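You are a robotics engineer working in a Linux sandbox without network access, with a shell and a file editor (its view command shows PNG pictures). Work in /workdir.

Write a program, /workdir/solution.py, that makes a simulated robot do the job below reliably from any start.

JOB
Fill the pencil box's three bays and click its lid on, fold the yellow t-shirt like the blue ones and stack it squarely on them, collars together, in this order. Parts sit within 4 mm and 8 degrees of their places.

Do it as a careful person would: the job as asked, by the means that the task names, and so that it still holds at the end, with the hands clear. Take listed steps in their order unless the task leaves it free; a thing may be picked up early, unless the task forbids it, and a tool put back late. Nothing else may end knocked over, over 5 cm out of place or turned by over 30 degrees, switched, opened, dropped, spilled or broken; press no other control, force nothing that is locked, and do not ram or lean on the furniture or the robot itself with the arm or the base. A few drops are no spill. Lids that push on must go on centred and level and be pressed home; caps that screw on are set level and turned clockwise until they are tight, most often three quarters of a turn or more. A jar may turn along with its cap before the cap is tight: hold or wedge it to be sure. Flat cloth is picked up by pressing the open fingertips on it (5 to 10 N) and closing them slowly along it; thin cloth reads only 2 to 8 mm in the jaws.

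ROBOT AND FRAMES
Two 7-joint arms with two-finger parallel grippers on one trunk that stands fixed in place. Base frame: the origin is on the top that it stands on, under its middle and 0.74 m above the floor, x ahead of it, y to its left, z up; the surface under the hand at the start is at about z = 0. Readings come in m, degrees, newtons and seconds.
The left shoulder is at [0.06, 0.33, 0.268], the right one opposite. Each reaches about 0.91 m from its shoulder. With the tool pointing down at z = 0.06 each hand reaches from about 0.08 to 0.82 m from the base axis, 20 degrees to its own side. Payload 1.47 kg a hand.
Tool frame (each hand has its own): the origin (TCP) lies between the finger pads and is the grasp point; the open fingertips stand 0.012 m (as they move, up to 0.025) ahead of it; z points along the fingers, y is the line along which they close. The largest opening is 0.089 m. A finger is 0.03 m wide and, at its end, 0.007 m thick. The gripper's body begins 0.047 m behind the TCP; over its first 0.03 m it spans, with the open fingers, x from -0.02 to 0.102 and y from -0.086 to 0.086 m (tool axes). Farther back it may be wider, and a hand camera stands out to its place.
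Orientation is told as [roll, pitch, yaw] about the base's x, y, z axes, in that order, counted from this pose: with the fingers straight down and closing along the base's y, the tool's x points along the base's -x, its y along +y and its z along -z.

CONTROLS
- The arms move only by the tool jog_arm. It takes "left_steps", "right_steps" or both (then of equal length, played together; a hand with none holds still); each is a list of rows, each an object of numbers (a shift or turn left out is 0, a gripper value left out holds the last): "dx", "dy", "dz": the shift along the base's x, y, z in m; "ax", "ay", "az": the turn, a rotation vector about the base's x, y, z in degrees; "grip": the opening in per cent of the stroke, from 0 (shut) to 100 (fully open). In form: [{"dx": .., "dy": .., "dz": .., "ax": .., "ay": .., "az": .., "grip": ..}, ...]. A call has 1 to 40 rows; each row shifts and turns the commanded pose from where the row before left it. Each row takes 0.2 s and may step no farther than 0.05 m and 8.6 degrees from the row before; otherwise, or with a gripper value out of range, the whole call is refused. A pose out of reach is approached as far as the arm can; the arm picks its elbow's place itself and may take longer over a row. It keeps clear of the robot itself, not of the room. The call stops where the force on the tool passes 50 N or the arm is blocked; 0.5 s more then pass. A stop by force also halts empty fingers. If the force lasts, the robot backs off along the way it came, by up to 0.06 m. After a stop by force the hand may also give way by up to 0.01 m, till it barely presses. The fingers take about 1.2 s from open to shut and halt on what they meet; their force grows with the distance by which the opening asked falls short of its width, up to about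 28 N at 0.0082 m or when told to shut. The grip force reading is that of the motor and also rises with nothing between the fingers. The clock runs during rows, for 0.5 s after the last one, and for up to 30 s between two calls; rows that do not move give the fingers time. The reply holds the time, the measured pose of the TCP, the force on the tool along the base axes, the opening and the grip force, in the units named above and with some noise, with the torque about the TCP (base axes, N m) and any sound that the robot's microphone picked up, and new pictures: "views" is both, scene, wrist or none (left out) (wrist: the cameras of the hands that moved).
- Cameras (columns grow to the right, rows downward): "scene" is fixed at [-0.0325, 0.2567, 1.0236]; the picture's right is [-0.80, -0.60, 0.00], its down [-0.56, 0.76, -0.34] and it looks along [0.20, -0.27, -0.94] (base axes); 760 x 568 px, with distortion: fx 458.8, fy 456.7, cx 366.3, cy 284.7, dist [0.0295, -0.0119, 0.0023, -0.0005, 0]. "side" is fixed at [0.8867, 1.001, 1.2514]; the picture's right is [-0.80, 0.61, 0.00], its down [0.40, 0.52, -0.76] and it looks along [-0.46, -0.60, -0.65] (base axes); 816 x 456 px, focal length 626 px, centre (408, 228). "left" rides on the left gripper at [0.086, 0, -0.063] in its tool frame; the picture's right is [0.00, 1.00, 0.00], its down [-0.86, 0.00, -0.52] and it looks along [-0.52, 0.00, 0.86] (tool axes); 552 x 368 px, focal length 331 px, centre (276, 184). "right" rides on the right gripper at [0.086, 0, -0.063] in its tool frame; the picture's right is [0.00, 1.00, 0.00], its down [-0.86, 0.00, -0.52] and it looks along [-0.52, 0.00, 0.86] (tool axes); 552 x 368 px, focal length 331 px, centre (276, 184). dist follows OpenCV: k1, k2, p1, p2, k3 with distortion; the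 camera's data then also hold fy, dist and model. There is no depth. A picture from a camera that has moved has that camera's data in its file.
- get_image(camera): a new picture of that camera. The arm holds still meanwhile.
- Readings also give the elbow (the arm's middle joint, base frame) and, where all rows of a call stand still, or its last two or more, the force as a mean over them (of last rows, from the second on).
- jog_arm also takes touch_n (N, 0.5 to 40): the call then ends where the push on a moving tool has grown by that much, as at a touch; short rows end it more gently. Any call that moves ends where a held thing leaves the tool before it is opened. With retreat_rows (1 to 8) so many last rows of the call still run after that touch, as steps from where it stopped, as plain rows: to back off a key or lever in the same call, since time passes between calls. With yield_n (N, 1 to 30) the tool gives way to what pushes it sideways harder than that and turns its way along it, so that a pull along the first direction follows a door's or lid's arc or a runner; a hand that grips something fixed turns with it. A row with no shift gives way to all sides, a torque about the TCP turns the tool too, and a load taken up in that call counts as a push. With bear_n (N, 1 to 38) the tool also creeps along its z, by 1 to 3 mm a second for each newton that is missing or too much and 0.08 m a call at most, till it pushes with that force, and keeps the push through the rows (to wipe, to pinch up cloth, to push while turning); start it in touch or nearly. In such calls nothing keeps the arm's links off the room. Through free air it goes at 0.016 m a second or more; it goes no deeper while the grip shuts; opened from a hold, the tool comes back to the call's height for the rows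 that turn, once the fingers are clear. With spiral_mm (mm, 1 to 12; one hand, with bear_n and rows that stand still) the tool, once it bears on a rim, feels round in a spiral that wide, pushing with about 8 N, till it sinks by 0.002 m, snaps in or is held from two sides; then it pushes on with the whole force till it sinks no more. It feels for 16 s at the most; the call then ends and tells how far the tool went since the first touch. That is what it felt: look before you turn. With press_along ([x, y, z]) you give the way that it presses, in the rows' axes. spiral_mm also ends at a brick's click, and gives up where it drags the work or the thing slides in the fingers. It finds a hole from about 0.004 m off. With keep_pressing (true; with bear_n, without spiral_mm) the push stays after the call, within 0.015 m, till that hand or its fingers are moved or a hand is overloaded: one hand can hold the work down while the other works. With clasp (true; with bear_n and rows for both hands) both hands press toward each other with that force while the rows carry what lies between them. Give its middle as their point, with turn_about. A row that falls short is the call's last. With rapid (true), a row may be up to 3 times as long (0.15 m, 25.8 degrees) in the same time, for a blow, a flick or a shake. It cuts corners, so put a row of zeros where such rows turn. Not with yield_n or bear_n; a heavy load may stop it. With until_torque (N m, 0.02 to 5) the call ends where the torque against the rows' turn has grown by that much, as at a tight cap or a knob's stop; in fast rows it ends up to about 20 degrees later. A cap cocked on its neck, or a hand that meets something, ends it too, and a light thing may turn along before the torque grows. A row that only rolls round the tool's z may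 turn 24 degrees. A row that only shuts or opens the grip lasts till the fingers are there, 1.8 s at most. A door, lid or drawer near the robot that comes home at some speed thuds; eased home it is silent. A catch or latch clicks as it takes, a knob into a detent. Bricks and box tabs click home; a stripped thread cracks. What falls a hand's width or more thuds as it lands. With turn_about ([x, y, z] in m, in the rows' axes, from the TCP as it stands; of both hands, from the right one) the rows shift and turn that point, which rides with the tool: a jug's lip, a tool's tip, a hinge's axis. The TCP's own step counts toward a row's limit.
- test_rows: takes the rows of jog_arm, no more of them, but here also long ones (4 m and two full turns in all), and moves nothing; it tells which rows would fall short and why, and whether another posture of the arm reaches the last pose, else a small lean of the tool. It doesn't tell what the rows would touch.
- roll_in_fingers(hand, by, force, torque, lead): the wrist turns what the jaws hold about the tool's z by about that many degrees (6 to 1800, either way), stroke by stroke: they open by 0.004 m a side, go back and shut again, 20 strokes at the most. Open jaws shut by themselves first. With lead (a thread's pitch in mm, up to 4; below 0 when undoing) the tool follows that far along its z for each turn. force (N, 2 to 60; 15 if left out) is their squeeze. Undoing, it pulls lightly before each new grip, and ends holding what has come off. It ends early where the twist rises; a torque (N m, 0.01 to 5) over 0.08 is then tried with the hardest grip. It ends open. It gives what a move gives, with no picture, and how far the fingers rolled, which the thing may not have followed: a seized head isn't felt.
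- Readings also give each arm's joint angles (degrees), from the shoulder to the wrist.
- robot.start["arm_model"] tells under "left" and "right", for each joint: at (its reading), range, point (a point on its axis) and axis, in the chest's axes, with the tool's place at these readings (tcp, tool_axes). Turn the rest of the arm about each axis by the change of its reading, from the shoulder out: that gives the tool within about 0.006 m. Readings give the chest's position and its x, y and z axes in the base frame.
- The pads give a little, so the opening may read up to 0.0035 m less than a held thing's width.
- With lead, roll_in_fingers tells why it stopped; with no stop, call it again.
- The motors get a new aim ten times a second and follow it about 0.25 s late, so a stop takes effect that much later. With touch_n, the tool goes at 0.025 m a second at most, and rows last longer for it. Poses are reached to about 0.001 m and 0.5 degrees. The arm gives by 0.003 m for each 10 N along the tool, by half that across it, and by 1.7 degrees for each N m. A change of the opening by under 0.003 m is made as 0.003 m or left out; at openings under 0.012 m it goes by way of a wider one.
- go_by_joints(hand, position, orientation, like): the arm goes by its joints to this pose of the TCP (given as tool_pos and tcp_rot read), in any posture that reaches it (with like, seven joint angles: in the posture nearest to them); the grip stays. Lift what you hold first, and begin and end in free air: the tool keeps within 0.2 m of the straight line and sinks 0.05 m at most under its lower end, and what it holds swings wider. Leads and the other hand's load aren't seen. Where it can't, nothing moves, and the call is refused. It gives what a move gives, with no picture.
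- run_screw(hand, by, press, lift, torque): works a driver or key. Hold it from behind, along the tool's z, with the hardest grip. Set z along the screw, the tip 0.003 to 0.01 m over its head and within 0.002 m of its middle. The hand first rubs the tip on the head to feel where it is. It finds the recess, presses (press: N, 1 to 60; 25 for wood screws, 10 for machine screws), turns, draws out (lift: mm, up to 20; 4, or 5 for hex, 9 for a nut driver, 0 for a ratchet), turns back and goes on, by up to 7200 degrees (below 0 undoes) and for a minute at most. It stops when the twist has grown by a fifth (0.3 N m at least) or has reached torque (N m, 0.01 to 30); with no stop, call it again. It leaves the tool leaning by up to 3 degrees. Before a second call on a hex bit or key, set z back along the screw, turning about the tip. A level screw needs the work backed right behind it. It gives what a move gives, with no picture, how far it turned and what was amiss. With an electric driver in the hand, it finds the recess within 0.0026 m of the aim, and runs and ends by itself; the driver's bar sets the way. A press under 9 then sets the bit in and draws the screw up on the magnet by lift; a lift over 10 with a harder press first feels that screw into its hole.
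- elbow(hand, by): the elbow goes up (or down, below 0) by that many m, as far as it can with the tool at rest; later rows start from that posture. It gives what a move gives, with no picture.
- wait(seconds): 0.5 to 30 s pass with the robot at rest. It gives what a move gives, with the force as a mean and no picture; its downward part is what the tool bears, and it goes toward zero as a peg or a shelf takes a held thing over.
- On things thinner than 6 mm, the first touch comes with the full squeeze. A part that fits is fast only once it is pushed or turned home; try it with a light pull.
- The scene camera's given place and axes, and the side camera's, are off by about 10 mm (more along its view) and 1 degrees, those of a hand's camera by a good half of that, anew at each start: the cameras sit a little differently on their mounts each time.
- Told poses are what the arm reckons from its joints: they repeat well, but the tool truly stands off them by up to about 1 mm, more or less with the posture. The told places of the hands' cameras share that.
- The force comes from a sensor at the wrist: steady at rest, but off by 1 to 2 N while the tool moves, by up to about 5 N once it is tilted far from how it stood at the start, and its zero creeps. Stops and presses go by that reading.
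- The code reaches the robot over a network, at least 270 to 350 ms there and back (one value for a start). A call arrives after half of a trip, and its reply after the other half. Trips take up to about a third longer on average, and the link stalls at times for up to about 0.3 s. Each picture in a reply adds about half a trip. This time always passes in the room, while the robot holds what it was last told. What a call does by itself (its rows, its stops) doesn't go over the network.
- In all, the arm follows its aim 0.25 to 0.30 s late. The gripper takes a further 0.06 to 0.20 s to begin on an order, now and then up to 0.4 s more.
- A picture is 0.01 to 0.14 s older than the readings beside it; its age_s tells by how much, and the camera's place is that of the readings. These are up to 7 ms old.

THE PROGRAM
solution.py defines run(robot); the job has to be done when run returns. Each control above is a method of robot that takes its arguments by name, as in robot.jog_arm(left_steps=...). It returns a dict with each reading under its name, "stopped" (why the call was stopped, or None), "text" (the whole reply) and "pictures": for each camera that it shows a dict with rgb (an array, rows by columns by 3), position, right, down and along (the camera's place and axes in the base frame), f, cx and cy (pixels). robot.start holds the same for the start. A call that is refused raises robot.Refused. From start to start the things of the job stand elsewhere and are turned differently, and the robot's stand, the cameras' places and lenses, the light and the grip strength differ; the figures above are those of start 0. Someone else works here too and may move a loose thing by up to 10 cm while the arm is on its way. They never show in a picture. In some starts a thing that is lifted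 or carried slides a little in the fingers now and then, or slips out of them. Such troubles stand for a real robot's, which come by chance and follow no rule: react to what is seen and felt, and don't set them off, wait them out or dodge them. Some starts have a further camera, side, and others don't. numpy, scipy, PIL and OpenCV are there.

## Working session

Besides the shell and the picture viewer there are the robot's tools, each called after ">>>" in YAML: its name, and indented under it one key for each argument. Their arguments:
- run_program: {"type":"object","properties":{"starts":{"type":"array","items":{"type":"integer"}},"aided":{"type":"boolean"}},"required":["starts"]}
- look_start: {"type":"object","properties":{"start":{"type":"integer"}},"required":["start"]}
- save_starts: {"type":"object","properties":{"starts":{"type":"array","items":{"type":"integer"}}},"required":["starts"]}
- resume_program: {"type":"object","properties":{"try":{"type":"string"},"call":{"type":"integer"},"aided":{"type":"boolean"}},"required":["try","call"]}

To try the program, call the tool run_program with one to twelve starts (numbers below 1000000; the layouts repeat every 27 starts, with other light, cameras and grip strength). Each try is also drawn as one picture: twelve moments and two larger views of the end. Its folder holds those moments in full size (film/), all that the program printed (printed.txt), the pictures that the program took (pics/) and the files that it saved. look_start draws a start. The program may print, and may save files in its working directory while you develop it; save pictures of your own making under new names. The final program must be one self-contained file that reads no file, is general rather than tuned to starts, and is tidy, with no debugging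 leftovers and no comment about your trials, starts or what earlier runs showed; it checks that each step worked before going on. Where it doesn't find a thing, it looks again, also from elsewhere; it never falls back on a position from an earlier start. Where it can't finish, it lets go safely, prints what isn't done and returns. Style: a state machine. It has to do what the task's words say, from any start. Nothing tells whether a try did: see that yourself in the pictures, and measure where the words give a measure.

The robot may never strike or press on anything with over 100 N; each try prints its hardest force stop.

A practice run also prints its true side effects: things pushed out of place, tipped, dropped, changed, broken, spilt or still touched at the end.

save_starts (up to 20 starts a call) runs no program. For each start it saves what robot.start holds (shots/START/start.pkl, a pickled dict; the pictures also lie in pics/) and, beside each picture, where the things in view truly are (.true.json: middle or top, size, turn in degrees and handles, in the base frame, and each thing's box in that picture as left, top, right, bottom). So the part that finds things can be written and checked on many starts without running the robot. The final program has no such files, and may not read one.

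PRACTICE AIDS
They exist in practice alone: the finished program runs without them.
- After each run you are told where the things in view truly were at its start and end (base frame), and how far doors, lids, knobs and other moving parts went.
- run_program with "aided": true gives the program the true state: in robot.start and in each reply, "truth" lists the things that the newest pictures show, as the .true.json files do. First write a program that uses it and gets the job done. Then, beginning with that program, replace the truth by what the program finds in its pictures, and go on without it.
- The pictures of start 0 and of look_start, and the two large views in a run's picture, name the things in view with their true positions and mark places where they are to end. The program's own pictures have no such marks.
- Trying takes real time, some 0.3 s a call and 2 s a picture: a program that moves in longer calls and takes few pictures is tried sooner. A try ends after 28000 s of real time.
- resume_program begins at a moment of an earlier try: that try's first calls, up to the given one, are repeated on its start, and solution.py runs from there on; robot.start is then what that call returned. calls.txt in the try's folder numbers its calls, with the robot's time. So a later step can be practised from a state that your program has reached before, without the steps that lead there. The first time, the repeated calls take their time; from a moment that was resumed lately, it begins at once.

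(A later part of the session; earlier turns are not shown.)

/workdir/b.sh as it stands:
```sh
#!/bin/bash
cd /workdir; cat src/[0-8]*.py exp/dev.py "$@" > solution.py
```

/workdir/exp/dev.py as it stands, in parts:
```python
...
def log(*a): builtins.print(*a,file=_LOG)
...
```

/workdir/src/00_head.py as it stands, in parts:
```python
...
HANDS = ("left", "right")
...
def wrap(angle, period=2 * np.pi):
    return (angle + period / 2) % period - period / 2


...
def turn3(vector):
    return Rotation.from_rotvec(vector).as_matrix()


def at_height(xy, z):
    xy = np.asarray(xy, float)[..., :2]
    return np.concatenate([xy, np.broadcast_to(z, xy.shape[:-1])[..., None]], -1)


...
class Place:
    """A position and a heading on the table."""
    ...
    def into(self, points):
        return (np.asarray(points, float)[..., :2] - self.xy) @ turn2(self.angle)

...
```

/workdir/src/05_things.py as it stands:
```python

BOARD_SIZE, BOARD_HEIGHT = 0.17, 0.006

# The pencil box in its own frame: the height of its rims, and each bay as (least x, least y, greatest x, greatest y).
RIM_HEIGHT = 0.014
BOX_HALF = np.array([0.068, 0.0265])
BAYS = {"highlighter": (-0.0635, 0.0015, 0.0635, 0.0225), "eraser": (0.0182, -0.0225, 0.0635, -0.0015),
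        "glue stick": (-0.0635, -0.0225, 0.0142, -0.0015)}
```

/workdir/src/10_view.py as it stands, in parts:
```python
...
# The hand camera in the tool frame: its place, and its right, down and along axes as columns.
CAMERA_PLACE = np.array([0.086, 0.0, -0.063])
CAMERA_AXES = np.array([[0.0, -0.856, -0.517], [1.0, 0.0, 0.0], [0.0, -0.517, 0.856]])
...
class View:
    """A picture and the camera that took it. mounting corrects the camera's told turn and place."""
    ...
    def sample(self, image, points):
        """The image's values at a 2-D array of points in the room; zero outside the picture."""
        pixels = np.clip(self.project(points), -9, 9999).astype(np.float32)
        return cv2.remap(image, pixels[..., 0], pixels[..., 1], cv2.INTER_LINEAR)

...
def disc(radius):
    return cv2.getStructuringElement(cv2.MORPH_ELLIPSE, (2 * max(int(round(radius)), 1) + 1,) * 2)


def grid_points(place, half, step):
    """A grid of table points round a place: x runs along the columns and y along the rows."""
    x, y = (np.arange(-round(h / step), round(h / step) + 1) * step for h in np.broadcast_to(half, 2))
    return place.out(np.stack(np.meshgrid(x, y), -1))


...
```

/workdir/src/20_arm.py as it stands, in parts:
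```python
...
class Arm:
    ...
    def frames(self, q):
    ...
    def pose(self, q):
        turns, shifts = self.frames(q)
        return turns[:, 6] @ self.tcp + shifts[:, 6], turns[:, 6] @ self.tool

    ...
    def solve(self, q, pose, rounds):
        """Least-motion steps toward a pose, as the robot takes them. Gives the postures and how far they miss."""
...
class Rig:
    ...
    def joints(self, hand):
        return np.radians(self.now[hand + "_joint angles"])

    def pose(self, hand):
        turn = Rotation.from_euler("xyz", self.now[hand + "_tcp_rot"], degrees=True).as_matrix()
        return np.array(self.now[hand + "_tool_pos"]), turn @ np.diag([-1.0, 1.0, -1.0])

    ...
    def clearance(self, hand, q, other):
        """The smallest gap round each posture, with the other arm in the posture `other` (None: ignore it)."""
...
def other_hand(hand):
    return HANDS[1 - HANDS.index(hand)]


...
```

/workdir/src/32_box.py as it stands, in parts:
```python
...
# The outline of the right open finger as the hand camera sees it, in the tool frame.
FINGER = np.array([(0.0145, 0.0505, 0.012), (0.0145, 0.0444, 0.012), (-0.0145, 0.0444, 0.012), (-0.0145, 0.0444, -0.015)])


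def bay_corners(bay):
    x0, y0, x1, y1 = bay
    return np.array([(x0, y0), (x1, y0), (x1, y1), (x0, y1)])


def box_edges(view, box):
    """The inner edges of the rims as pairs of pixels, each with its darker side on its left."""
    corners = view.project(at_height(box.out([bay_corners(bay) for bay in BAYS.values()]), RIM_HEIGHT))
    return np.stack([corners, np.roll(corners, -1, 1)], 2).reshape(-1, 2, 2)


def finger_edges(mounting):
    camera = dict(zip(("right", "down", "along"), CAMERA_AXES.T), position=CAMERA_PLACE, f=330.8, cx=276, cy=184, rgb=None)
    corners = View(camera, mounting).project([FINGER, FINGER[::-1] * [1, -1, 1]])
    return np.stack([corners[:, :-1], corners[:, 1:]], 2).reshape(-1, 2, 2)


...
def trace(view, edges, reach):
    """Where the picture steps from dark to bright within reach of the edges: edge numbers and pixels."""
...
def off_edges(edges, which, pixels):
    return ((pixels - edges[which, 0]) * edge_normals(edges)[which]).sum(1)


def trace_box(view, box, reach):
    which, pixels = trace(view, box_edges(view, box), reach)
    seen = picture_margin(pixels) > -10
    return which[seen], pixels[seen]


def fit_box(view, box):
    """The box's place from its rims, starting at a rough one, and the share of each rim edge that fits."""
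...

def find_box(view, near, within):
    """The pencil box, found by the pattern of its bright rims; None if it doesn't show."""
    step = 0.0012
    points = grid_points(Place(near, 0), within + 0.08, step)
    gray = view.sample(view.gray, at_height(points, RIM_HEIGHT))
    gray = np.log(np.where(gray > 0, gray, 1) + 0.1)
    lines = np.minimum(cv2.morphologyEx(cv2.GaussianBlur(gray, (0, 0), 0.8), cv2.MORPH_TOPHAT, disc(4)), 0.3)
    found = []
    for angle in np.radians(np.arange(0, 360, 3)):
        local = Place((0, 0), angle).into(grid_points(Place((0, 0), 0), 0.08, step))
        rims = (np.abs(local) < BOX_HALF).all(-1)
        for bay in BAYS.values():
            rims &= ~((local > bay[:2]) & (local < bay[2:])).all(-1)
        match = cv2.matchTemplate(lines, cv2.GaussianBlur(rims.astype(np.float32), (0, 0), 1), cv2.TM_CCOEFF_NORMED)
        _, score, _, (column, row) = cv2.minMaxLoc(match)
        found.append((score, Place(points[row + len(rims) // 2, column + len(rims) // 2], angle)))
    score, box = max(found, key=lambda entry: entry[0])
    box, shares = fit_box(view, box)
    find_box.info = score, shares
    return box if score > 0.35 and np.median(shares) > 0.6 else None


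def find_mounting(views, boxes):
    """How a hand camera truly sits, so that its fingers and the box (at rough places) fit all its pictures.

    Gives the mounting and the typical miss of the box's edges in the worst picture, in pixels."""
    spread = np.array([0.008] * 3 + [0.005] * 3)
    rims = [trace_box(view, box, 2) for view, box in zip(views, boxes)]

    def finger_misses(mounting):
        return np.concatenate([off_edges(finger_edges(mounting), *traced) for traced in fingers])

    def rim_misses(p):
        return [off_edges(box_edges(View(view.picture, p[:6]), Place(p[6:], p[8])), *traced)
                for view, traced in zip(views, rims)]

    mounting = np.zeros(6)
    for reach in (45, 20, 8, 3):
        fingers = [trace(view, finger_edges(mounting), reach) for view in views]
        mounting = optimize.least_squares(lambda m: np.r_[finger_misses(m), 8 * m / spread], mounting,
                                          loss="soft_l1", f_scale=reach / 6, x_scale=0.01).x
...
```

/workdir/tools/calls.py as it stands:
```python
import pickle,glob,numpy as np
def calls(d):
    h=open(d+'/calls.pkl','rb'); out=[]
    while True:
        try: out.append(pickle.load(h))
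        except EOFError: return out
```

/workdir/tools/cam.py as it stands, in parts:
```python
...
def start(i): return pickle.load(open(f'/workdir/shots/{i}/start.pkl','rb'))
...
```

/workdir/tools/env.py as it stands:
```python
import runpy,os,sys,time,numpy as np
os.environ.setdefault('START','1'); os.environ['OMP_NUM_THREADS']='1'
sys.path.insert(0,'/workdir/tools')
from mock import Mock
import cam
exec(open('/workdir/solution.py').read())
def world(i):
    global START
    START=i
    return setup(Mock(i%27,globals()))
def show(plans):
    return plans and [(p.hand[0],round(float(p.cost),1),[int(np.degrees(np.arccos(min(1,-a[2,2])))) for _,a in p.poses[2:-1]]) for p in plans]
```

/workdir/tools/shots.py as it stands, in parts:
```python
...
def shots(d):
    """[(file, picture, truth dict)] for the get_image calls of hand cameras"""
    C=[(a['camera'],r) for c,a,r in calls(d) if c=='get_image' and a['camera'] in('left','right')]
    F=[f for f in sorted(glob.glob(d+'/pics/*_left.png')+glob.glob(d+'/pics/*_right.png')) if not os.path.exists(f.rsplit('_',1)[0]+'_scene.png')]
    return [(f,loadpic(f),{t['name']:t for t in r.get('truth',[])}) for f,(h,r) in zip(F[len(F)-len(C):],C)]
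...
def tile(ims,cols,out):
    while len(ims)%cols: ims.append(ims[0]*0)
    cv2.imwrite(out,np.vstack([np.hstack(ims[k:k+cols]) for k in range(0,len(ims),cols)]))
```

View /workdir/view/a.png

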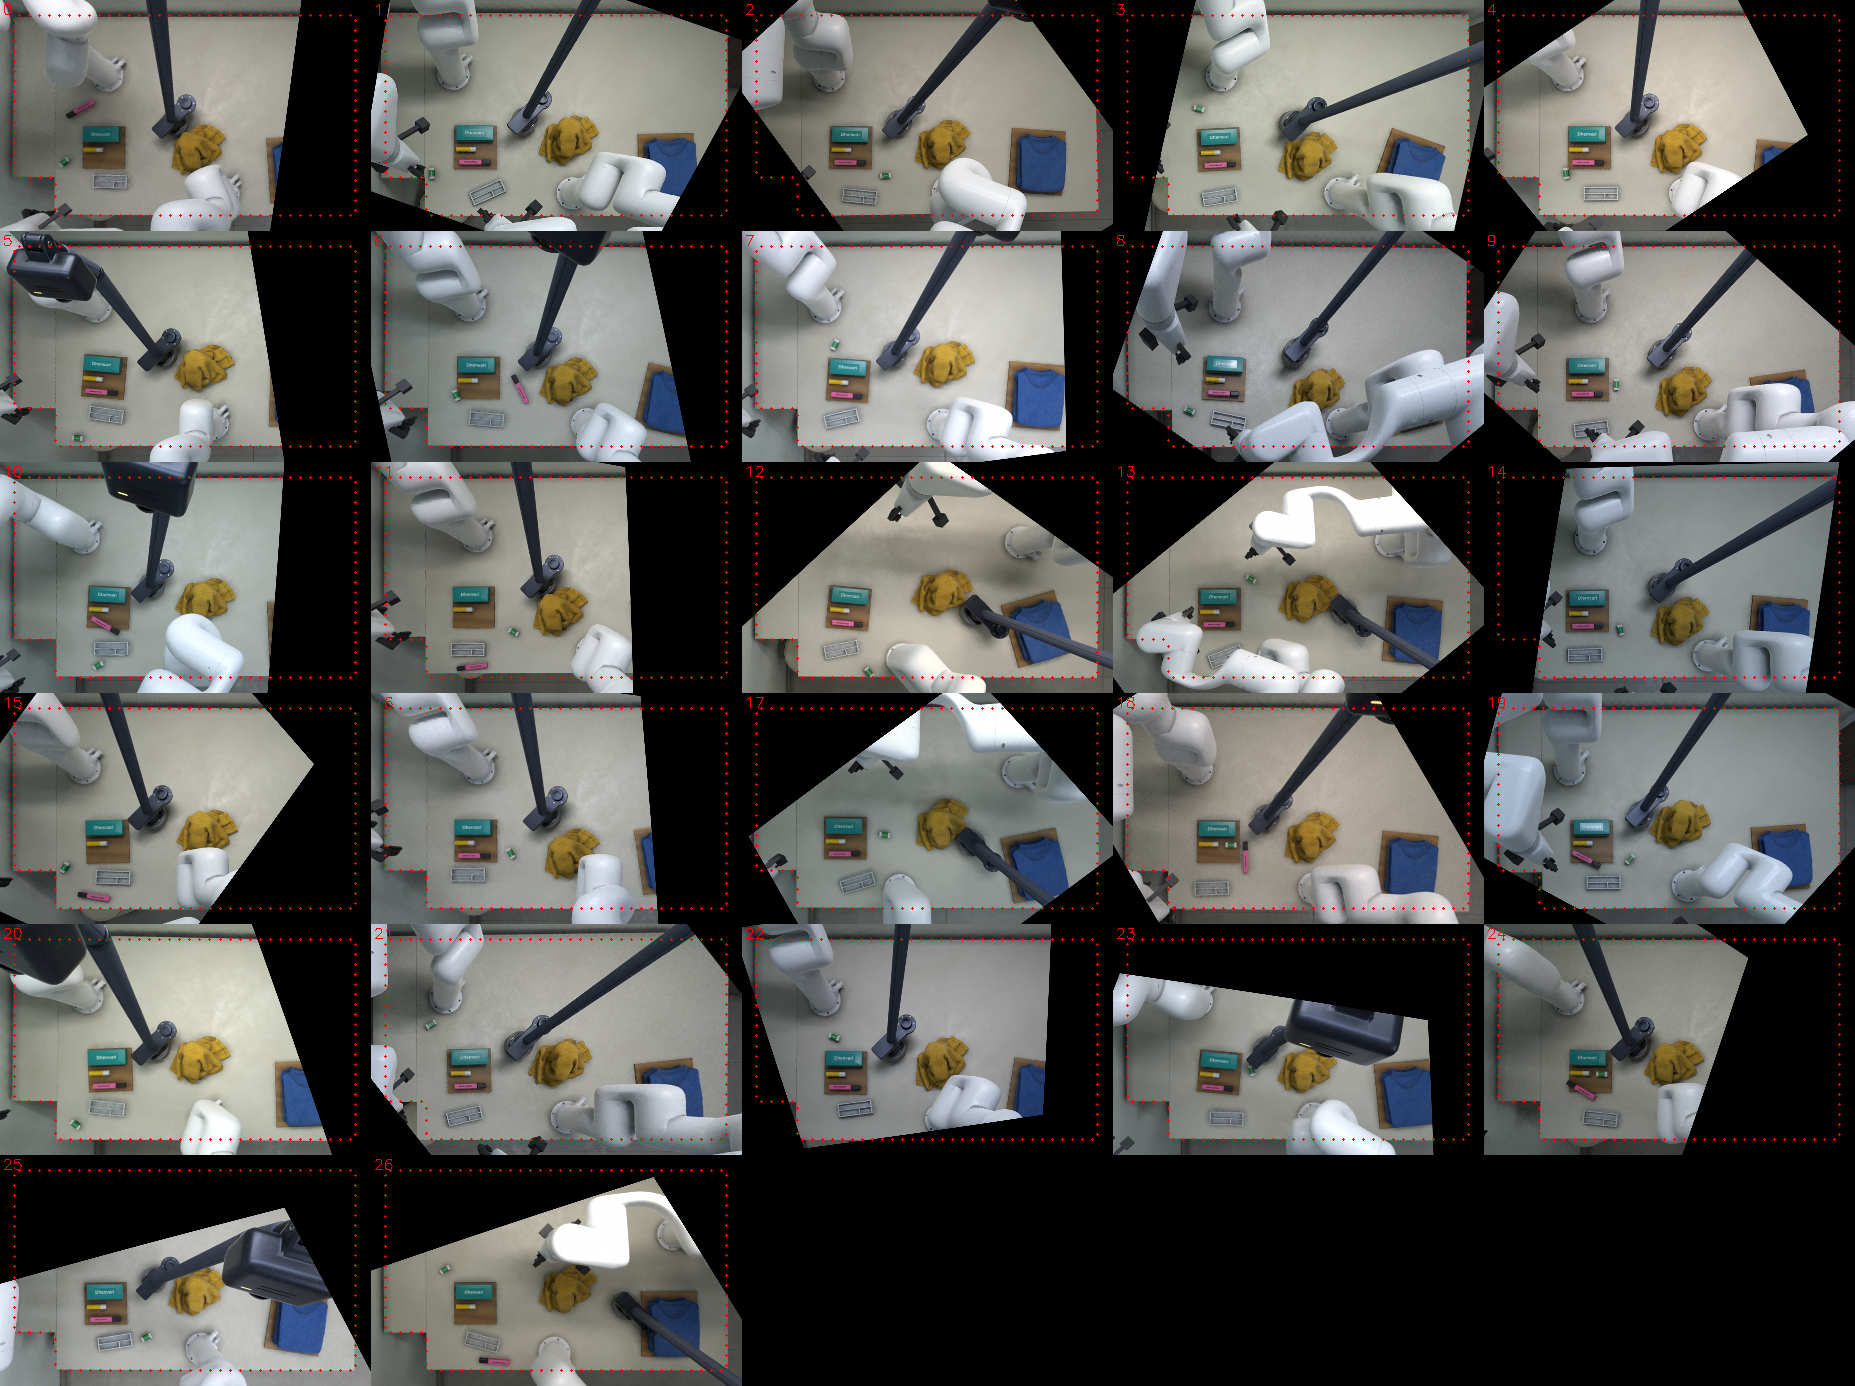

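```bash
cd /workdir && rm view/a.png; python3 - <<'E'
s=open('src/32_box.py').read()
i=s.index('def find_box')
s=s[:i]+'''def find_box(view, near, within):
    """The pencil box, found by the pattern of its bright rims; None if it doesn't show."""
    step = 0.0015
    points = grid_points(Place(near, 0), within + 0.08, step)
    gray = view.sample(view.gray, at_height(points, RIM_HEIGHT))
    gray = cv2.GaussianBlur(np.log(np.where(gray > 0, gray, 1) + 0.1), (0, 0), 0.7)
    lines = np.minimum(cv2.morphologyEx(gray, cv2.MORPH_TOPHAT, disc(3)), 0.3)
    patch = grid_points(Place((0, 0), 0), 0.08, step)
    inner = (slice(len(patch) // 2, -(len(patch) // 2)),) * 2
    spread = np.sqrt(cv2.blur(lines ** 2, patch.shape[:2]) - cv2.blur(lines, patch.shape[:2]) ** 2 + 1e-4)[inner]
    found = []
    for angle in np.radians(np.arange(0, 180, 3)):
        local = Place((0, 0), angle).into(patch)
        rims = (np.abs(local) < BOX_HALF).all(-1)
        for bay in BAYS.values():
            rims &= ~((local > bay[:2]) & (local < bay[2:])).all(-1)
        rims = cv2.GaussianBlur(rims.astype(np.float32), (0, 0), 0.9)
        match = cv2.matchTemplate(lines, (rims - rims.mean()) / rims.std() / rims.size, cv2.TM_CCORR) / spread
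        found.append((match.max(), Place(points[inner].reshape(-1, 2)[match.argmax()], angle)))
    score, box = max(found, key=lambda entry: entry[0])
    box, shares = max((fit_box(view, Place(box.xy, box.angle + turn)) for turn in (0, np.pi)), key=lambda f: f[1].sum())
    find_box.info = score, shares
    return box if score > 0.3 and np.median(shares) > 0.6 else None


def fit_fingers(views):
    """The mounting of a hand camera as far as its view of the open fingers tells it, and the fingers' traced edges."""
    mounting = np.zeros(6)
    for reach in (45, 20, 8, 3):
        traced = [np.concatenate(part) for part in zip(*(trace(view, finger_edges(mounting), reach) for view in views))]
        mounting = optimize.least_squares(lambda m: np.r_[off_edges(finger_edges(m), *traced), 8 * m / MOUNTING_SPREAD],
                                          mounting, loss="soft_l1", f_scale=reach / 6, x_scale=0.01).x
    return mounting, traced


def find_mounting(views, near):
    """How a hand camera truly sits, so that its fingers and the box near a point fit all its pictures.

    Gives the mounting and the number of pictures that agree with it."""
    mounting, fingers = fit_fingers(views)
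    views = [View(view.picture, mounting) for view in views]
    seen = [(view, box) for view in views if (box := find_box(view, near, 0.05))]
    if not seen:
        return mounting, 0
    rims = [(view.picture, trace_box(view, box, 2)) for view, box in seen]

    def rim_misses(p):
        return [off_edges(box_edges(View(picture, p[:6]), Place(p[6:], p[8])), *traced) for picture, traced in rims]

    def misses(p):
        return np.concatenate([off_edges(finger_edges(p[:6]), *fingers), *rim_misses(p), 3 * p[:6] / MOUNTING_SPREAD])

    fit = optimize.least_squares(misses, np.r_[mounting, seen[0][1].xy, seen[0][1].angle], loss="soft_l1", x_scale=0.01).x
    find_mounting.info = fingers, rims, fit
    return fit[:6], sum(np.percentile(np.abs(miss), 80) < 2.5 for miss in rim_misses(fit))
'''
s=s.replace('''

def bay_corners''','''
MOUNTING_SPREAD = np.array([0.007] * 3 + [0.005] * 3)


def bay_corners''',1).replace(')])\n\nMOUNTING',')])\nMOUNTING')
open('src/32_box.py','w').write(s)
E
./b.sh; cat > /tmp/a.py <<'E'
exec(open('tools/env.py').read())
from shots import *
ims=[];D={}
for s in (1,2,4,7,5,6,0,3,8,9,10,15):
    S=shots(f'runs/009_start{s}')[:4]; t=time.time()
    b=S[3][2]['pencil box']; TB=Place(b['centre'],np.radians(b['yaw']))
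    V=[View(p) for f,p,_ in S]
    m,miss=find_mounting(V,TB.xy); fit=find_mounting.info[2]
    print(s,np.degrees(m[:3]).round(2),(m[3:]*1e3).round(1),len(find_mounting.info[1]),miss,(TB.into(fit[6:8])*1e3).round(1),np.degrees(wrap(fit[8]-TB.angle)).round(1),round(time.time()-t,1))
    D[s]=(find_mounting.info,(TB.xy,TB.angle))
    im=V[-1].rgb[:,:,::-1].copy()
    for e in np.vstack([finger_edges(m),box_edges(View(V[-1].picture,m),Place(fit[6:],fit[8]))]): cv2.line(im,*[tuple(int(x) for x in (q*16).round()) for q in e],(0,0,255),1,cv2.LINE_AA,4)
    ims.append(im[80:])
tile(ims[:3],3,'view/a.png'); pickle.dump(D,open('/tmp/D.pkl','wb'))
st=start(0); rig=world(0)[0]
for h in HANDS:
    p=st['pictures'][h]; P,R=rig.pose(h); print(R.T@(p['position']-P),(R.T@np.array([p['right'],p['down'],p['along']]).T).round(4))
print({(start(s)['pictures'][h]['f'],start(s)['pictures'][h]['rgb'].shape) for s in range(27) for h in HANDS})
E
python3 /tmp/a.py
```

```text
1 [-0.28  0.05  1.  ] [-1.3  0.9 -6.1] 4 4 [-1.8  0.8] 0.1 1.1
2 [-0.03 -0.82 -0.23] [ 3.6  4.5 10.7] 4 4 [1.5 0.8] 0.4 1.2
4 [-0.05 -0.09  0.48] [-2.9  4.   6.7] 4 4 [ 1.3 -0.3] 0.0 1.2
7 [-0.26  0.28 -0.12] [-0.2 -0.9  7.7] 4 4 [-1.1  1.4] 0.5 1.2
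5 [-0.38 -0.15  0.02] [6.7 5.6 1.6] 4 4 [ 0.1 -0.5] -0.5 1.2
6 [-0.12 -0.17  0.22] [4.2 3.3 1.4] 4 4 [ 2.5 -2. ] 0.2 1.2
0 [-0.14 -0.31  0.14] [3.1 4.2 7. ] 4 4 [0.2 0.1] 0.2 1.2
3 [ 0.16 -0.02 -0.1 ] [-0.   5.4  0.5] 4 4 [0.7 0.9] 0.3 1.2
8 [-0.04  0.07  0.63] [-5.3  0.1 13.8] 4 4 [-0.9 -0.6] 0.1 1.2
9 [-0.54 -0.01 -0.31] [-1.3  0.5 12.7] 4 4 [-1.7 -0.2] 0.0 1.1
10 [-0.03  0.38  0.15] [ 5.2  2.6 -1. ] 4 4 [ 0.7 -0.7] -0.1 1.1
15 [ 0.42 -0.35 -0.11] [-4.4  0.3  3. ] 4 4 [-0.3 -1.2] 0.1 1.1
[ 0.0867 -0.0005 -0.0636] [[ 9.000e-04 -8.548e-01 -5.189e-01]
 [ 1.000e+00  1.100e-03  0.000e+00]
 [ 5.000e-04 -5.189e-01  8.548e-01]]
[ 0.0872      0.00081048 -0.06329868] [[ 3.000e-04 -8.550e-01 -5.187e-01]
 [ 1.000e+00  3.000e-04 -1.000e-04]
 [ 1.000e-04 -5.187e-01  8.550e-01]]
{(330.8, (368, 552, 3))}
```

View /workdir/view/a.png

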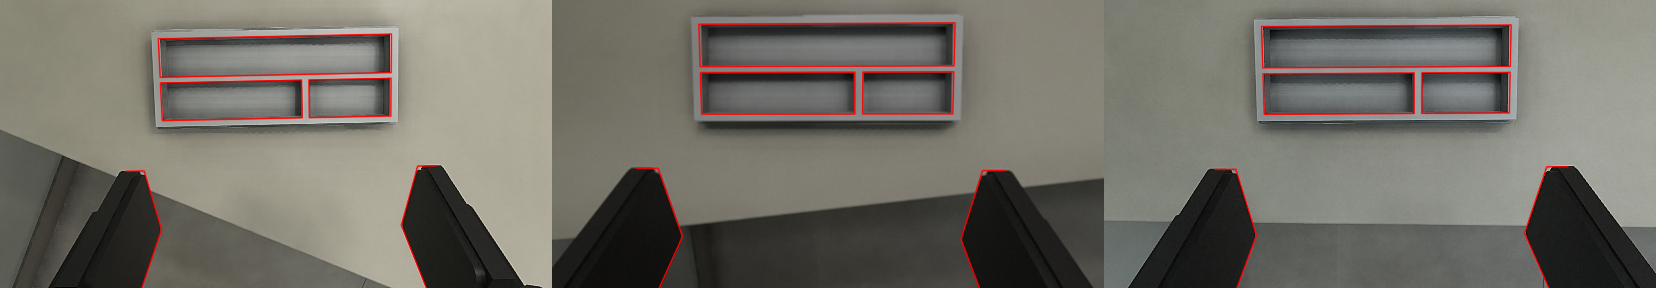

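```bash
cd /workdir && cat > /tmp/a.py <<'E'
exec(open('tools/env.py').read())
from shots import *
np.set_printoptions(suppress=True,linewidth=200)
for s in (6,1):
    C=[(a['camera'],r) for c,a,r in calls(f'runs/009_start{s}') if c=='get_image'][:4]
    rig=world(s)[0]
    for (f,p,_),(h,r) in zip(shots(f'runs/009_start{s}'),C):
        if h+'_tool_pos' not in r: print(r.keys()); break
        rig.now.update(r); P,R=rig.pose(h); print(h,(R.T@(p['position']-P)*1e3).round(2),(R.T@p['along']).round(4),p['age_s'])
D=pickle.load(open('/tmp/D.pkl','rb')); K=list(D)
def setg(g):
    global FINGER,BAYS,RIM_HEIGHT
    hw,yi,zt,hw2,L,W,d,a,b,y2=g
    FINGER=np.array([(hw,yi+.006,zt),(hw,yi,zt),(-hw2,yi,zt),(-hw2,y2,-.015)])
    BAYS={"highlighter":(-L,d,L,W),"eraser":(b,-W,L,-d),"glue stick":(-L,-W,a,-d)}
g0=np.array([.0145,.0444,.012,.0145,.0635,.0225,.0015,.0142,.0182,.0444])
def res1(s,p):
    (fingers,rims,fit),tb=D[s]
    return np.concatenate([off_edges(finger_edges(p[:6]),*fingers),*[off_edges(box_edges(View(pic,p[:6]),Place(p[6:],p[8])),*tr) for pic,tr in rims],3*p[:6]/MOUNTING_SPREAD])
def res(x):
    setg(x[:10]); return np.concatenate([res1(s,x[10+9*k:19+9*k]) for k,s in enumerate(K)]+[(x[:10]-g0)/.001])
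x=np.r_[g0,np.concatenate([D[s][0][2] for s in K])]
print(np.abs(res(x)).mean())
r=optimize.least_squares(res,x,loss='soft_l1',x_scale=.01,max_nfev=12); print(np.abs(r.fun).mean(),(r.x[:10]*1e3).round(2)); setg(r.x[:10])
for k,s in enumerate(K):
    p=r.x[10+9*k:19+9*k]; TB=Place(*D[s][1])
    each=[fit_box(View(pic,p[:6]),Place(p[6:],p[8]))[0] for pic,_ in D[s][0][1]]
    print(s,np.degrees(p[:3]).round(2),(p[3:6]*1e3).round(1),[(TB.into(b.xy)*1e3).round(1).tolist()+[round(float(np.degrees(wrap(b.angle-TB.angle))),1)] for b in each])
E
python3 /tmp/a.py
```

```text
dict_keys(['stopped', 'text', 'taken', 'truth'])
dict_keys(['stopped', 'text', 'taken', 'truth'])
0.3203717663349831
0.2167873172778153 [13.79 44.97 12.61 15.9  62.8  22.4   1.6  14.31 18.43 44.99]
1 [-0.26  0.05  1.  ] [-1.4  1.1 -6.3] [[-2.0, 0.6, 0.1], [-1.9, 0.6, 0.0], [-1.7, 0.6, 0.1], [-1.8, 0.7, 0.1]]
2 [ 0.   -0.83 -0.22] [ 3.7  4.7 10.6] [[1.3, 0.2, 0.4], [1.7, 0.7, 0.4], [1.6, 0.5, 0.3], [1.4, 0.7, 0.4]]
4 [-0.03 -0.09  0.5 ] [-2.9  4.2  6.5] [[1.9, -0.3, 0.1], [1.1, -0.4, 0.0], [1.1, -0.3, -0.1], [1.1, -0.4, -0.0]]
7 [-0.25  0.29 -0.14] [-0.3 -0.7  7.6] [[-2.2, 1.4, 0.5], [-1.1, 1.5, 0.5], [-1.3, 1.4, 0.4], [-1.0, 1.3, 0.5]]
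5 [-0.34 -0.17  0.02] [6.8 5.8 1.4] [[-1.2, -0.6, -0.4], [-0.0, -0.3, -0.6], [0.1, -0.6, -0.5], [0.1, -0.6, -0.5]]
6 [-0.1  -0.17  0.24] [4.3 3.5 1.2] [[3.5, -2.9, 0.0], [1.4, -2.3, 0.2], [3.6, -1.9, 0.2], [2.4, -2.0, 0.1]]
0 [-0.1  -0.31  0.16] [3.1 4.4 6.8] [[-0.5, -0.3, 0.2], [-0.1, 0.1, 0.1], [0.3, -0.1, 0.2], [-0.0, -0.0, 0.1]]
3 [ 0.2  -0.03 -0.08] [-0.   5.6  0.3] [[1.2, 1.2, 0.3], [1.1, 1.1, 0.2], [0.4, 0.8, 0.2], [0.6, 0.7, 0.2]]
8 [-0.02  0.08  0.69] [-5.4  0.2 13.7] [[-1.6, -0.4, 0.2], [-1.1, -0.4, 0.1], [-1.0, -0.6, 0.1], [-1.2, -0.7, 0.1]]
9 [-0.52 -0.01 -0.28] [-1.3  0.7 12.6] [[-1.7, -0.2, 0.1], [-1.7, -0.2, 0.0], [-1.8, -0.3, -0.0], [-1.8, -0.3, 0.0]]
10 [0.01 0.37 0.17] [ 5.3  2.8 -1.3] [[-0.2, -1.3, -0.1], [0.7, -0.8, -0.2], [0.7, -1.0, -0.1], [0.5, -0.7, -0.1]]
15 [ 0.45 -0.35 -0.09] [-4.4  0.5  2.9] [[-0.9, -0.7, 0.3], [-0.0, -1.1, 0.1], [-1.5, -1.5, 0.1], [-0.2, -1.4, 0.1]]
```

```bash
cd /workdir && python3 - <<'E'
s=open('src/10_view.py').read()
s=s.replace("[0.086, 0.0, -0.063]","[0.087, 0.0, -0.0634]").replace("0.856","0.855").replace("0.517","0.5187")
open('src/10_view.py','w').write(s)
s=open('src/32_box.py').read()
s=s.replace("[(0.0145, 0.0505, 0.012), (0.0145, 0.0444, 0.012), (-0.0145, 0.0444, 0.012), (-0.0145, 0.0444, -0.015)]","[(0.0147, 0.051, 0.012), (0.0147, 0.045, 0.012), (-0.015, 0.045, 0.012), (-0.015, 0.045, -0.015)]")
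open('src/32_box.py','w').write(s)
s=open('src/05_things.py').read()
s=s.replace("0.0635","0.0628").replace("0.0225","0.0224").replace("0.0015","0.0016").replace("0.0182","0.0184").replace("0.0142","0.0143")
open('src/05_things.py','w').write(s)
E
./b.sh; cat > /tmp/a.py <<'E'
exec(open('tools/env.py').read())
from shots import *
np.set_printoptions(suppress=True,linewidth=200)
n=0;offs=[]
for d in sorted(glob.glob('runs/00[789]*')):
    s=int(d.split('start')[1]); rig=world(s)[0]
    for c,a,r in calls(d):
        if c=='go_by_joints':
            h=a['hand']; like=np.array(a['like']); got=np.array(r[h+'_joint angles']); off=np.abs(like-got).max(); q=np.radians(like)[None]
            g=rig.clearance(h,q,rig.joints(other_hand(h)))[0]; offs.append((off,g))
            if off>15 or r['stopped']: print(d[5:],h[0],'gap %.3f'%g,np.degrees(rig.joints(h)).round(),like.round(),got.round(),(r['stopped'] or '')[:30])
        rig.now.update(r)
offs=np.array(offs); print(len(offs),np.percentile(offs[:,0],[50,80,90,95]))
E
python3 /tmp/a.py; grep -h refused runs/00[789]*/log.txt | cut -c1-220 | sed 's/#[0-9]*//' | sort | uniq -c | sort -rn | head
```

```text
007_start1 l gap 0.085 [ 74. -26.   1. 120.   1.  66. -74.] [ 68. -61.   9. 103.  -2.  66. -52.] [  17.  -28.    7.   46. -137.  -93.  108.] 
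007_start1 l gap 0.090 [  30.  -32.   13.   55. -120.  -65.   87.] [ 55. -42.  26.  78. -75.  -2.  35.] [ 11. -47.   9.  55. -88. -36.  98.] 
007_start1 l gap 0.227 [ 82. -44.  41.  96.  -9.  52.  -9.] [ 90. -63.  21.  67. -21.  57.  14.] [104. -57.  33.  66. -46.  64.  24.] 
007_start1 l gap 0.148 [ 61.   2. -15.  79.   2. 126.  66.] [ 81. -50.  22.  78.  35. 118.  46.] [119. -38.  24.  80.   9. 107.  68.] 
007_start1 l gap 0.227 [160.  13. -21.  91. -14. 102.  -4.] [138. -66.  44. 124.  -1.  79. -23.] [170. -43.  36. 122. -28.  87.   3.] 
007_start1 l gap 0.126 [170. -43.  36. 122. -28.  87.   3.] [ 72. -73.  14. 131.  -6.  73. -22.] [142. -62.   3. 125. -51. 104.  22.] 
007_start17 r gap 0.100 [ 64. -45.  64. 116.  -0.  50. -42.] [ 67. -88.  34. 104.   4.  29. -74.] [  68.   13.  150.  101. -135.  115.  -43.] 
007_start17 r gap 0.155 [ 46. -37.  82. 121. -54.  70. -48.] [ 24. -88.  14. 141.  27.  25. -53.] [ 102.  -46.   18.  116.   96.  -78. -151.] 
007_start17 r gap 0.101 [ 79. -53.   1. 161.   9.  67.  75.] [ 77. -64.  45. 105.   2. 132.  86.] [ 93. -51.  45. 106.  -1. 131. 104.] 
008_start188 r gap 0.050 [  21.  -34.   27.  122.  118.    2. -122.] [  35.  -68.   30.   98.  120.   -7. -122.] [ 102.  -31.   34.   99.   61.  -62. -121.] 
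008_start188 r gap 0.146 [ 102.  -31.   34.   99.   61.  -62. -121.] [ 32. -91.  35. 105. 111.   5. -86.] [  80.  -31.   69.  101.   60.  -61. -103.] 
008_start188 r gap 0.149 [ 42. -51.  78. 120.  51.  80. -53.] [ 54. -91.  32. 103.  36.  70. -34.] [ -60.   31. -129.  100.  -56.   85.   26.] 
008_start188 r gap -0.185 [-38.   8. -95. 101. -35.  81.  10.] [-15. -16. -61. 101. -14.  78.  -4.] [-27.  -5. -75. 101. -23.  80.   2.] stopped (right hand): the arm 
008_start242 r gap 0.097 [ 68.  -5.  -1. 147.  31.  40.  -2.] [ 69. -49.   6. 131.  34.  46.  -2.] [ 154.  -38.  -29.   98.  137.  -61. -121.] 
008_start242 r gap -0.068 [ 154.  -38.  -29.   98.  137.  -61. -121.] [112. -66.  -8. 106.  87.  -5. -61.] [ 34. -53. -11. 112. 120.  56. -39.] 
008_start242 r gap 0.074 [ 37.   8. 105. 124.  -8.  58.  -2.] [ 95. -53.  51. 110.  27.  34. -11.] [ 21.  22. 168. 106. -69.  58.  47.] 
008_start242 r gap 0.073 [ 45. -23.  94. 103. -20.  54.  20.] [ 70. -66.  21. 101.  27.  51.  -5.] [121. -49.  21. 100. -40.  57.  37.] 
009_start0 l gap 0.053 [-25.  18.  65. 112.  21.  62. -72.] [ 21. -72.  16.  85.  29.  98.  22.] [106. -30.  38.  82. -50. 111.  78.] 
009_start0 l gap 0.080 [106. -30.  38.  82. -50. 111.  78.] [  11. -108.   62.   89.   31.  123.   32.] [ 19. -85.  82.  92.  16. 114.  51.] 
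009_start1 l gap 0.086 [ 49. -48. -26. 145.  37.  64. -53.] [ 50. -87.  19. 127.  25.  75. -23.] [145. -55.  12. 123. -52.  98.  44.] 
009_start1 r gap 0.079 [ 18.  16. 161.  59.   8.  25.   0.] [ -0.  49.  98.  89. -15. -15.  22.] [ 18.  18. 159.  62.   7.  27.  -1.] stopped (right hand): the forc
009_start10 l gap 0.155 [ 110.  -16.  -82.  146.   15.   45. -117.] [110. -80. -23. 145.  -2.  57. -78.] [  74.  -37.  -22.  119. -138.  -70.   56.] 
009_start10 l gap 0.141 [  74.  -37.  -22.  119. -138.  -70.   56.] [106. -49. -25. 135. -67.   7. -15.] [  67.  -35.   -6.  117. -122.  -25.   55.] 
009_start2 r gap 0.086 [ -20.   28.  115.   84.   -4.   72. -133.] [ 10.  70. 128.  91.  25.  80. -74.] [-14.  27. 100.  86.  72. 113. -98.] 
009_start2 r gap 0.047 [-15.  27. 100.  86.  72. 113. -98.] [ -9.  57. 153. 138.  33.  86. -74.] [ -9.  39. 120. 109.  60. 111. -98.] stopped (right hand): the forc
009_start4 l gap 0.161 [ 92. -18. -56. 133.  23.  60. -75.] [ 57. -71.   1.  96.  29.  78.  15.] [-51. -41. -28.  94. 133. 157.   4.] 
009_start4 l gap 0.225 [ 39. -49. -34.  94.  17.  70.  58.] [ 78. -68. -10.  85.  18.  73.  60.] [ 42. -56. -27.  81.  60.  94.  39.] 
009_start4 r gap 0.084 [ 83.  -4.  50.  43.  45.  43. 113.] [ 51.  -2.  51.  25.  31.  60. 102.] [ 68.  -1.  37.  25.  28.  60. 103.] 
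009_start5 r gap 0.050 [143. -16.  -1. 105. -12.  -3.  -6.] [147. -48.  -5.  99. -20. -17.   8.] [139. -46. -11.  92. -54. -20.  50.] 
009_start6 l gap 0.227 [  65.  -12.  -58.  103.  -10.   83. -149.] [ 110.  -59.  -29.   94.   -7.   83. -125.] [  84.  -47.  -30.   93.   17.   85. -143.] 
009_start7 l gap 0.126 [  59.  -54.  -46.  120.  -36.  102. -109.] [ 62. -78. -25. 128. -12. 100. -37.] [ 36. -66. -24. 128.   3.  98. -59.] 
009_start8 r gap 0.032 [ -0.  38. 124. 167. 128.  63.  54.] [-27.  56. 127. 168.  93.  94.   1.] [-72.  34. 167. 169. 109. 129.   8.] 
009_start8 r gap 0.029 [-72.  34. 167. 169. 109. 129.   7.] [-33.  53.  45. 160.  91. 135.  89.] [ -53.  -54.  131.  160.  -88.  125. -154.] 
009_start9 r gap 0.057 [ 122.   17. -113.  102.   16.   85.  160.] [145. -58. -48.  98.   7.  95. 123.] [127. -41. -51.  97.  25. 101. 107.] 
759 [ 1.81862732  3.82650489  5.28548587 10.71491968]
     16    go_by_joints was refused: it found no way there; nothing moved
      2    jog_arm was refused: the controller broke the call off; the robot may have moved
```

```bash
cd /workdir && cat > /tmp/a.py <<'E'
exec(open('tools/env.py').read())
from shots import *
np.set_printoptions(suppress=True,linewidth=200)
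R=[];J=[]
for d in sorted(glob.glob('runs/00[789]*')):
    s=int(d.split('start')[1]); rig=world(s)[0]
    for c,a,r in calls(d):
        if c=='go_by_joints' and not r['stopped']:
            h=a['hand']; like=np.array(a['like']); got=np.array(r[h+'_joint angles']); off=np.abs(like-got).max(); arm=rig.arms[h]
            t,sh=arm.frames(np.radians([like,got])); e=t[:,2]@arm.points[3]+sh[:,2]-arm.shoulder
            R.append((off,e[0,2],e[1,2],like[1],got[1],e[0,0],e[1,0],e[0,1]*(1 if h=='left' else -1),e[1,1]*(1 if h=='left' else -1)))
        if c=='jog_arm' and not r['stopped']:
            for h in HANDS:
                if h+'_steps' not in a: continue
                arm=rig.arms[h]; q=rig.joints(h)[None]; p,A=rig.pose(h)
                for w in a[h+'_steps']:
                    p=p+[w.get(x,0) for x in('dx','dy','dz')]; A=turn3(np.radians([w.get(x,0) for x in('ax','ay','az')]))@A; q,_=arm.solve(q,(p,A),3)
                got=np.array(r[h+'_joint angles']); J.append((np.abs(np.degrees(q[0])-got).max(),len(a[h+'_steps']),np.degrees(q[0,1]),got[1]))
        rig.now.update(r)
R=np.array(R);J=np.array(J)
for name,k,bins in(('elbow z',1,np.arange(-.1,.32,.03)),('elbow x',5,np.arange(-.3,.31,.05)),('elbow y out',7,np.arange(-.3,.31,.03))):
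    print(name)
    for a,b in zip(bins,bins[1:]):
        m=(R[:,k]>=a)&(R[:,k]<b)
        if m.any(): print('  %.2f n=%d bad=%d med=%.1f'%(a,m.sum(),(R[m,0]>15).sum(),np.median(R[m,0])),end=';')
    print()
print(R[R[:,0]>15][:,[0,5,7,1,6,8,2]].round(2))
m=J[:,1]>6; print(m.sum(),np.percentile(J[m,0],[50,80,90,95,99]))
E
python3 /tmp/a.py
```

```text
elbow z
  -0.07 n=1 bad=1 med=22.8;  -0.04 n=1 bad=0 med=0.6;  -0.01 n=1 bad=0 med=1.1;  0.02 n=4 bad=2 med=33.0;  0.05 n=7 bad=3 med=1.6;  0.08 n=4 bad=2 med=13.6;  0.11 n=12 bad=3 med=2.0;  0.14 n=27 bad=8 med=1.6;  0.17 n=39 bad=5 med=2.6;  0.20 n=90 bad=3 med=2.0;  0.23 n=115 bad=3 med=1.5;  0.26 n=270 bad=0 med=1.7;  0.29 n=185 bad=1 med=2.5;
elbow x
  -0.30 n=10 bad=4 med=0.7;  -0.25 n=18 bad=2 med=1.4;  -0.20 n=54 bad=1 med=2.1;  -0.15 n=91 bad=5 med=1.2;  -0.10 n=120 bad=5 med=1.4;  -0.05 n=155 bad=4 med=1.8;  -0.00 n=138 bad=0 med=2.4;  0.05 n=73 bad=2 med=2.6;  0.10 n=50 bad=2 med=1.7;  0.15 n=28 bad=2 med=2.4;  0.20 n=16 bad=3 med=1.8;  0.25 n=3 bad=1 med=2.2;
elbow y out
  -0.24 n=3 bad=0 med=1.5;  -0.21 n=2 bad=0 med=1.8;  -0.18 n=10 bad=0 med=1.2;  -0.15 n=33 bad=0 med=2.4;  -0.12 n=33 bad=0 med=1.9;  -0.09 n=40 bad=1 med=2.6;  -0.06 n=72 bad=1 med=1.4;  -0.03 n=86 bad=0 med=2.1;  -0.00 n=104 bad=1 med=2.2;  0.03 n=79 bad=0 med=1.4;  0.06 n=62 bad=2 med=2.0;  0.09 n=63 bad=4 med=1.4;  0.12 n=67 bad=3 med=2.1;  0.15 n=39 bad=2 med=1.4;  0.18 n=28 bad=4 med=1.1;  0.21 n=25 bad=7 med=2.2;  0.24 n=9 bad=6 med=26.2;  0.27 n=1 bad=0 med=0.3;
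[[159.41  -0.09   0.21   0.19  -0.09   0.02   0.28]
 [ 63.74  -0.11   0.12   0.25  -0.18   0.02   0.24]
 [ 24.95  -0.02   0.24   0.17   0.03   0.22   0.2 ]
 [ 38.15  -0.05   0.19   0.23   0.05   0.13   0.26]
 [ 31.81   0.16   0.2    0.15   0.16   0.06   0.24]
 [ 70.34  -0.09   0.25   0.14   0.18   0.14   0.18]
 [138.7   -0.14   0.26   0.05  -0.02  -0.03   0.3 ]
 [102.66  -0.27   0.11   0.06   0.02   0.18   0.24]
 [ 18.25  -0.09   0.23   0.16  -0.03   0.21   0.21]
 [ 67.45  -0.22   0.12   0.15  -0.     0.12   0.27]
 [ 65.57  -0.27   0.13   0.04  -0.07   0.13   0.26]
 [160.74  -0.19   0.22   0.04   0.03   0.13   0.27]
 [119.71  -0.07   0.17   0.23   0.14   0.04   0.26]
 [ 78.73   0.1    0.23   0.17  -0.17   0.12   0.22]
 [117.41  -0.02   0.22   0.2    0.05  -0.03   0.29]
 [ 67.48  -0.1    0.23   0.16   0.08   0.17   0.23]
 [ 84.92  -0.25   0.08   0.14   0.     0.12   0.27]
 [ 22.83  -0.29   0.01  -0.07  -0.29   0.04   0.03]
 [ 95.33  -0.2    0.21   0.07   0.16   0.13   0.21]
 [135.79   0.12   0.26   0.1   -0.02   0.14   0.26]
 [ 70.03   0.07   0.18   0.23  -0.04   0.12   0.27]
 [ 47.84   0.25  -0.09   0.13   0.13  -0.02   0.27]
 [108.15  -0.14   0.22   0.15  -0.12  -0.11   0.25]
 [ 42.43  -0.04   0.25   0.16  -0.15   0.16   0.2 ]
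 [ 17.25  -0.02  -0.05   0.29  -0.02  -0.05   0.29]
 [ 41.84   0.16   0.1    0.23   0.14   0.11   0.24]
 [ 26.04   0.1    0.2    0.19   0.01   0.18   0.23]
 [ 26.21  -0.11   0.25   0.11  -0.19   0.16   0.16]
 [ 45.49   0.22   0.06   0.19   0.05   0.11   0.27]
 [243.01   0.24   0.11   0.14  -0.12  -0.23   0.15]
 [ 18.56   0.21   0.1    0.19   0.13   0.11   0.24]]
220 [ 2.06570391  4.00888934  6.30104951 10.53786474 30.0452128 ]
```

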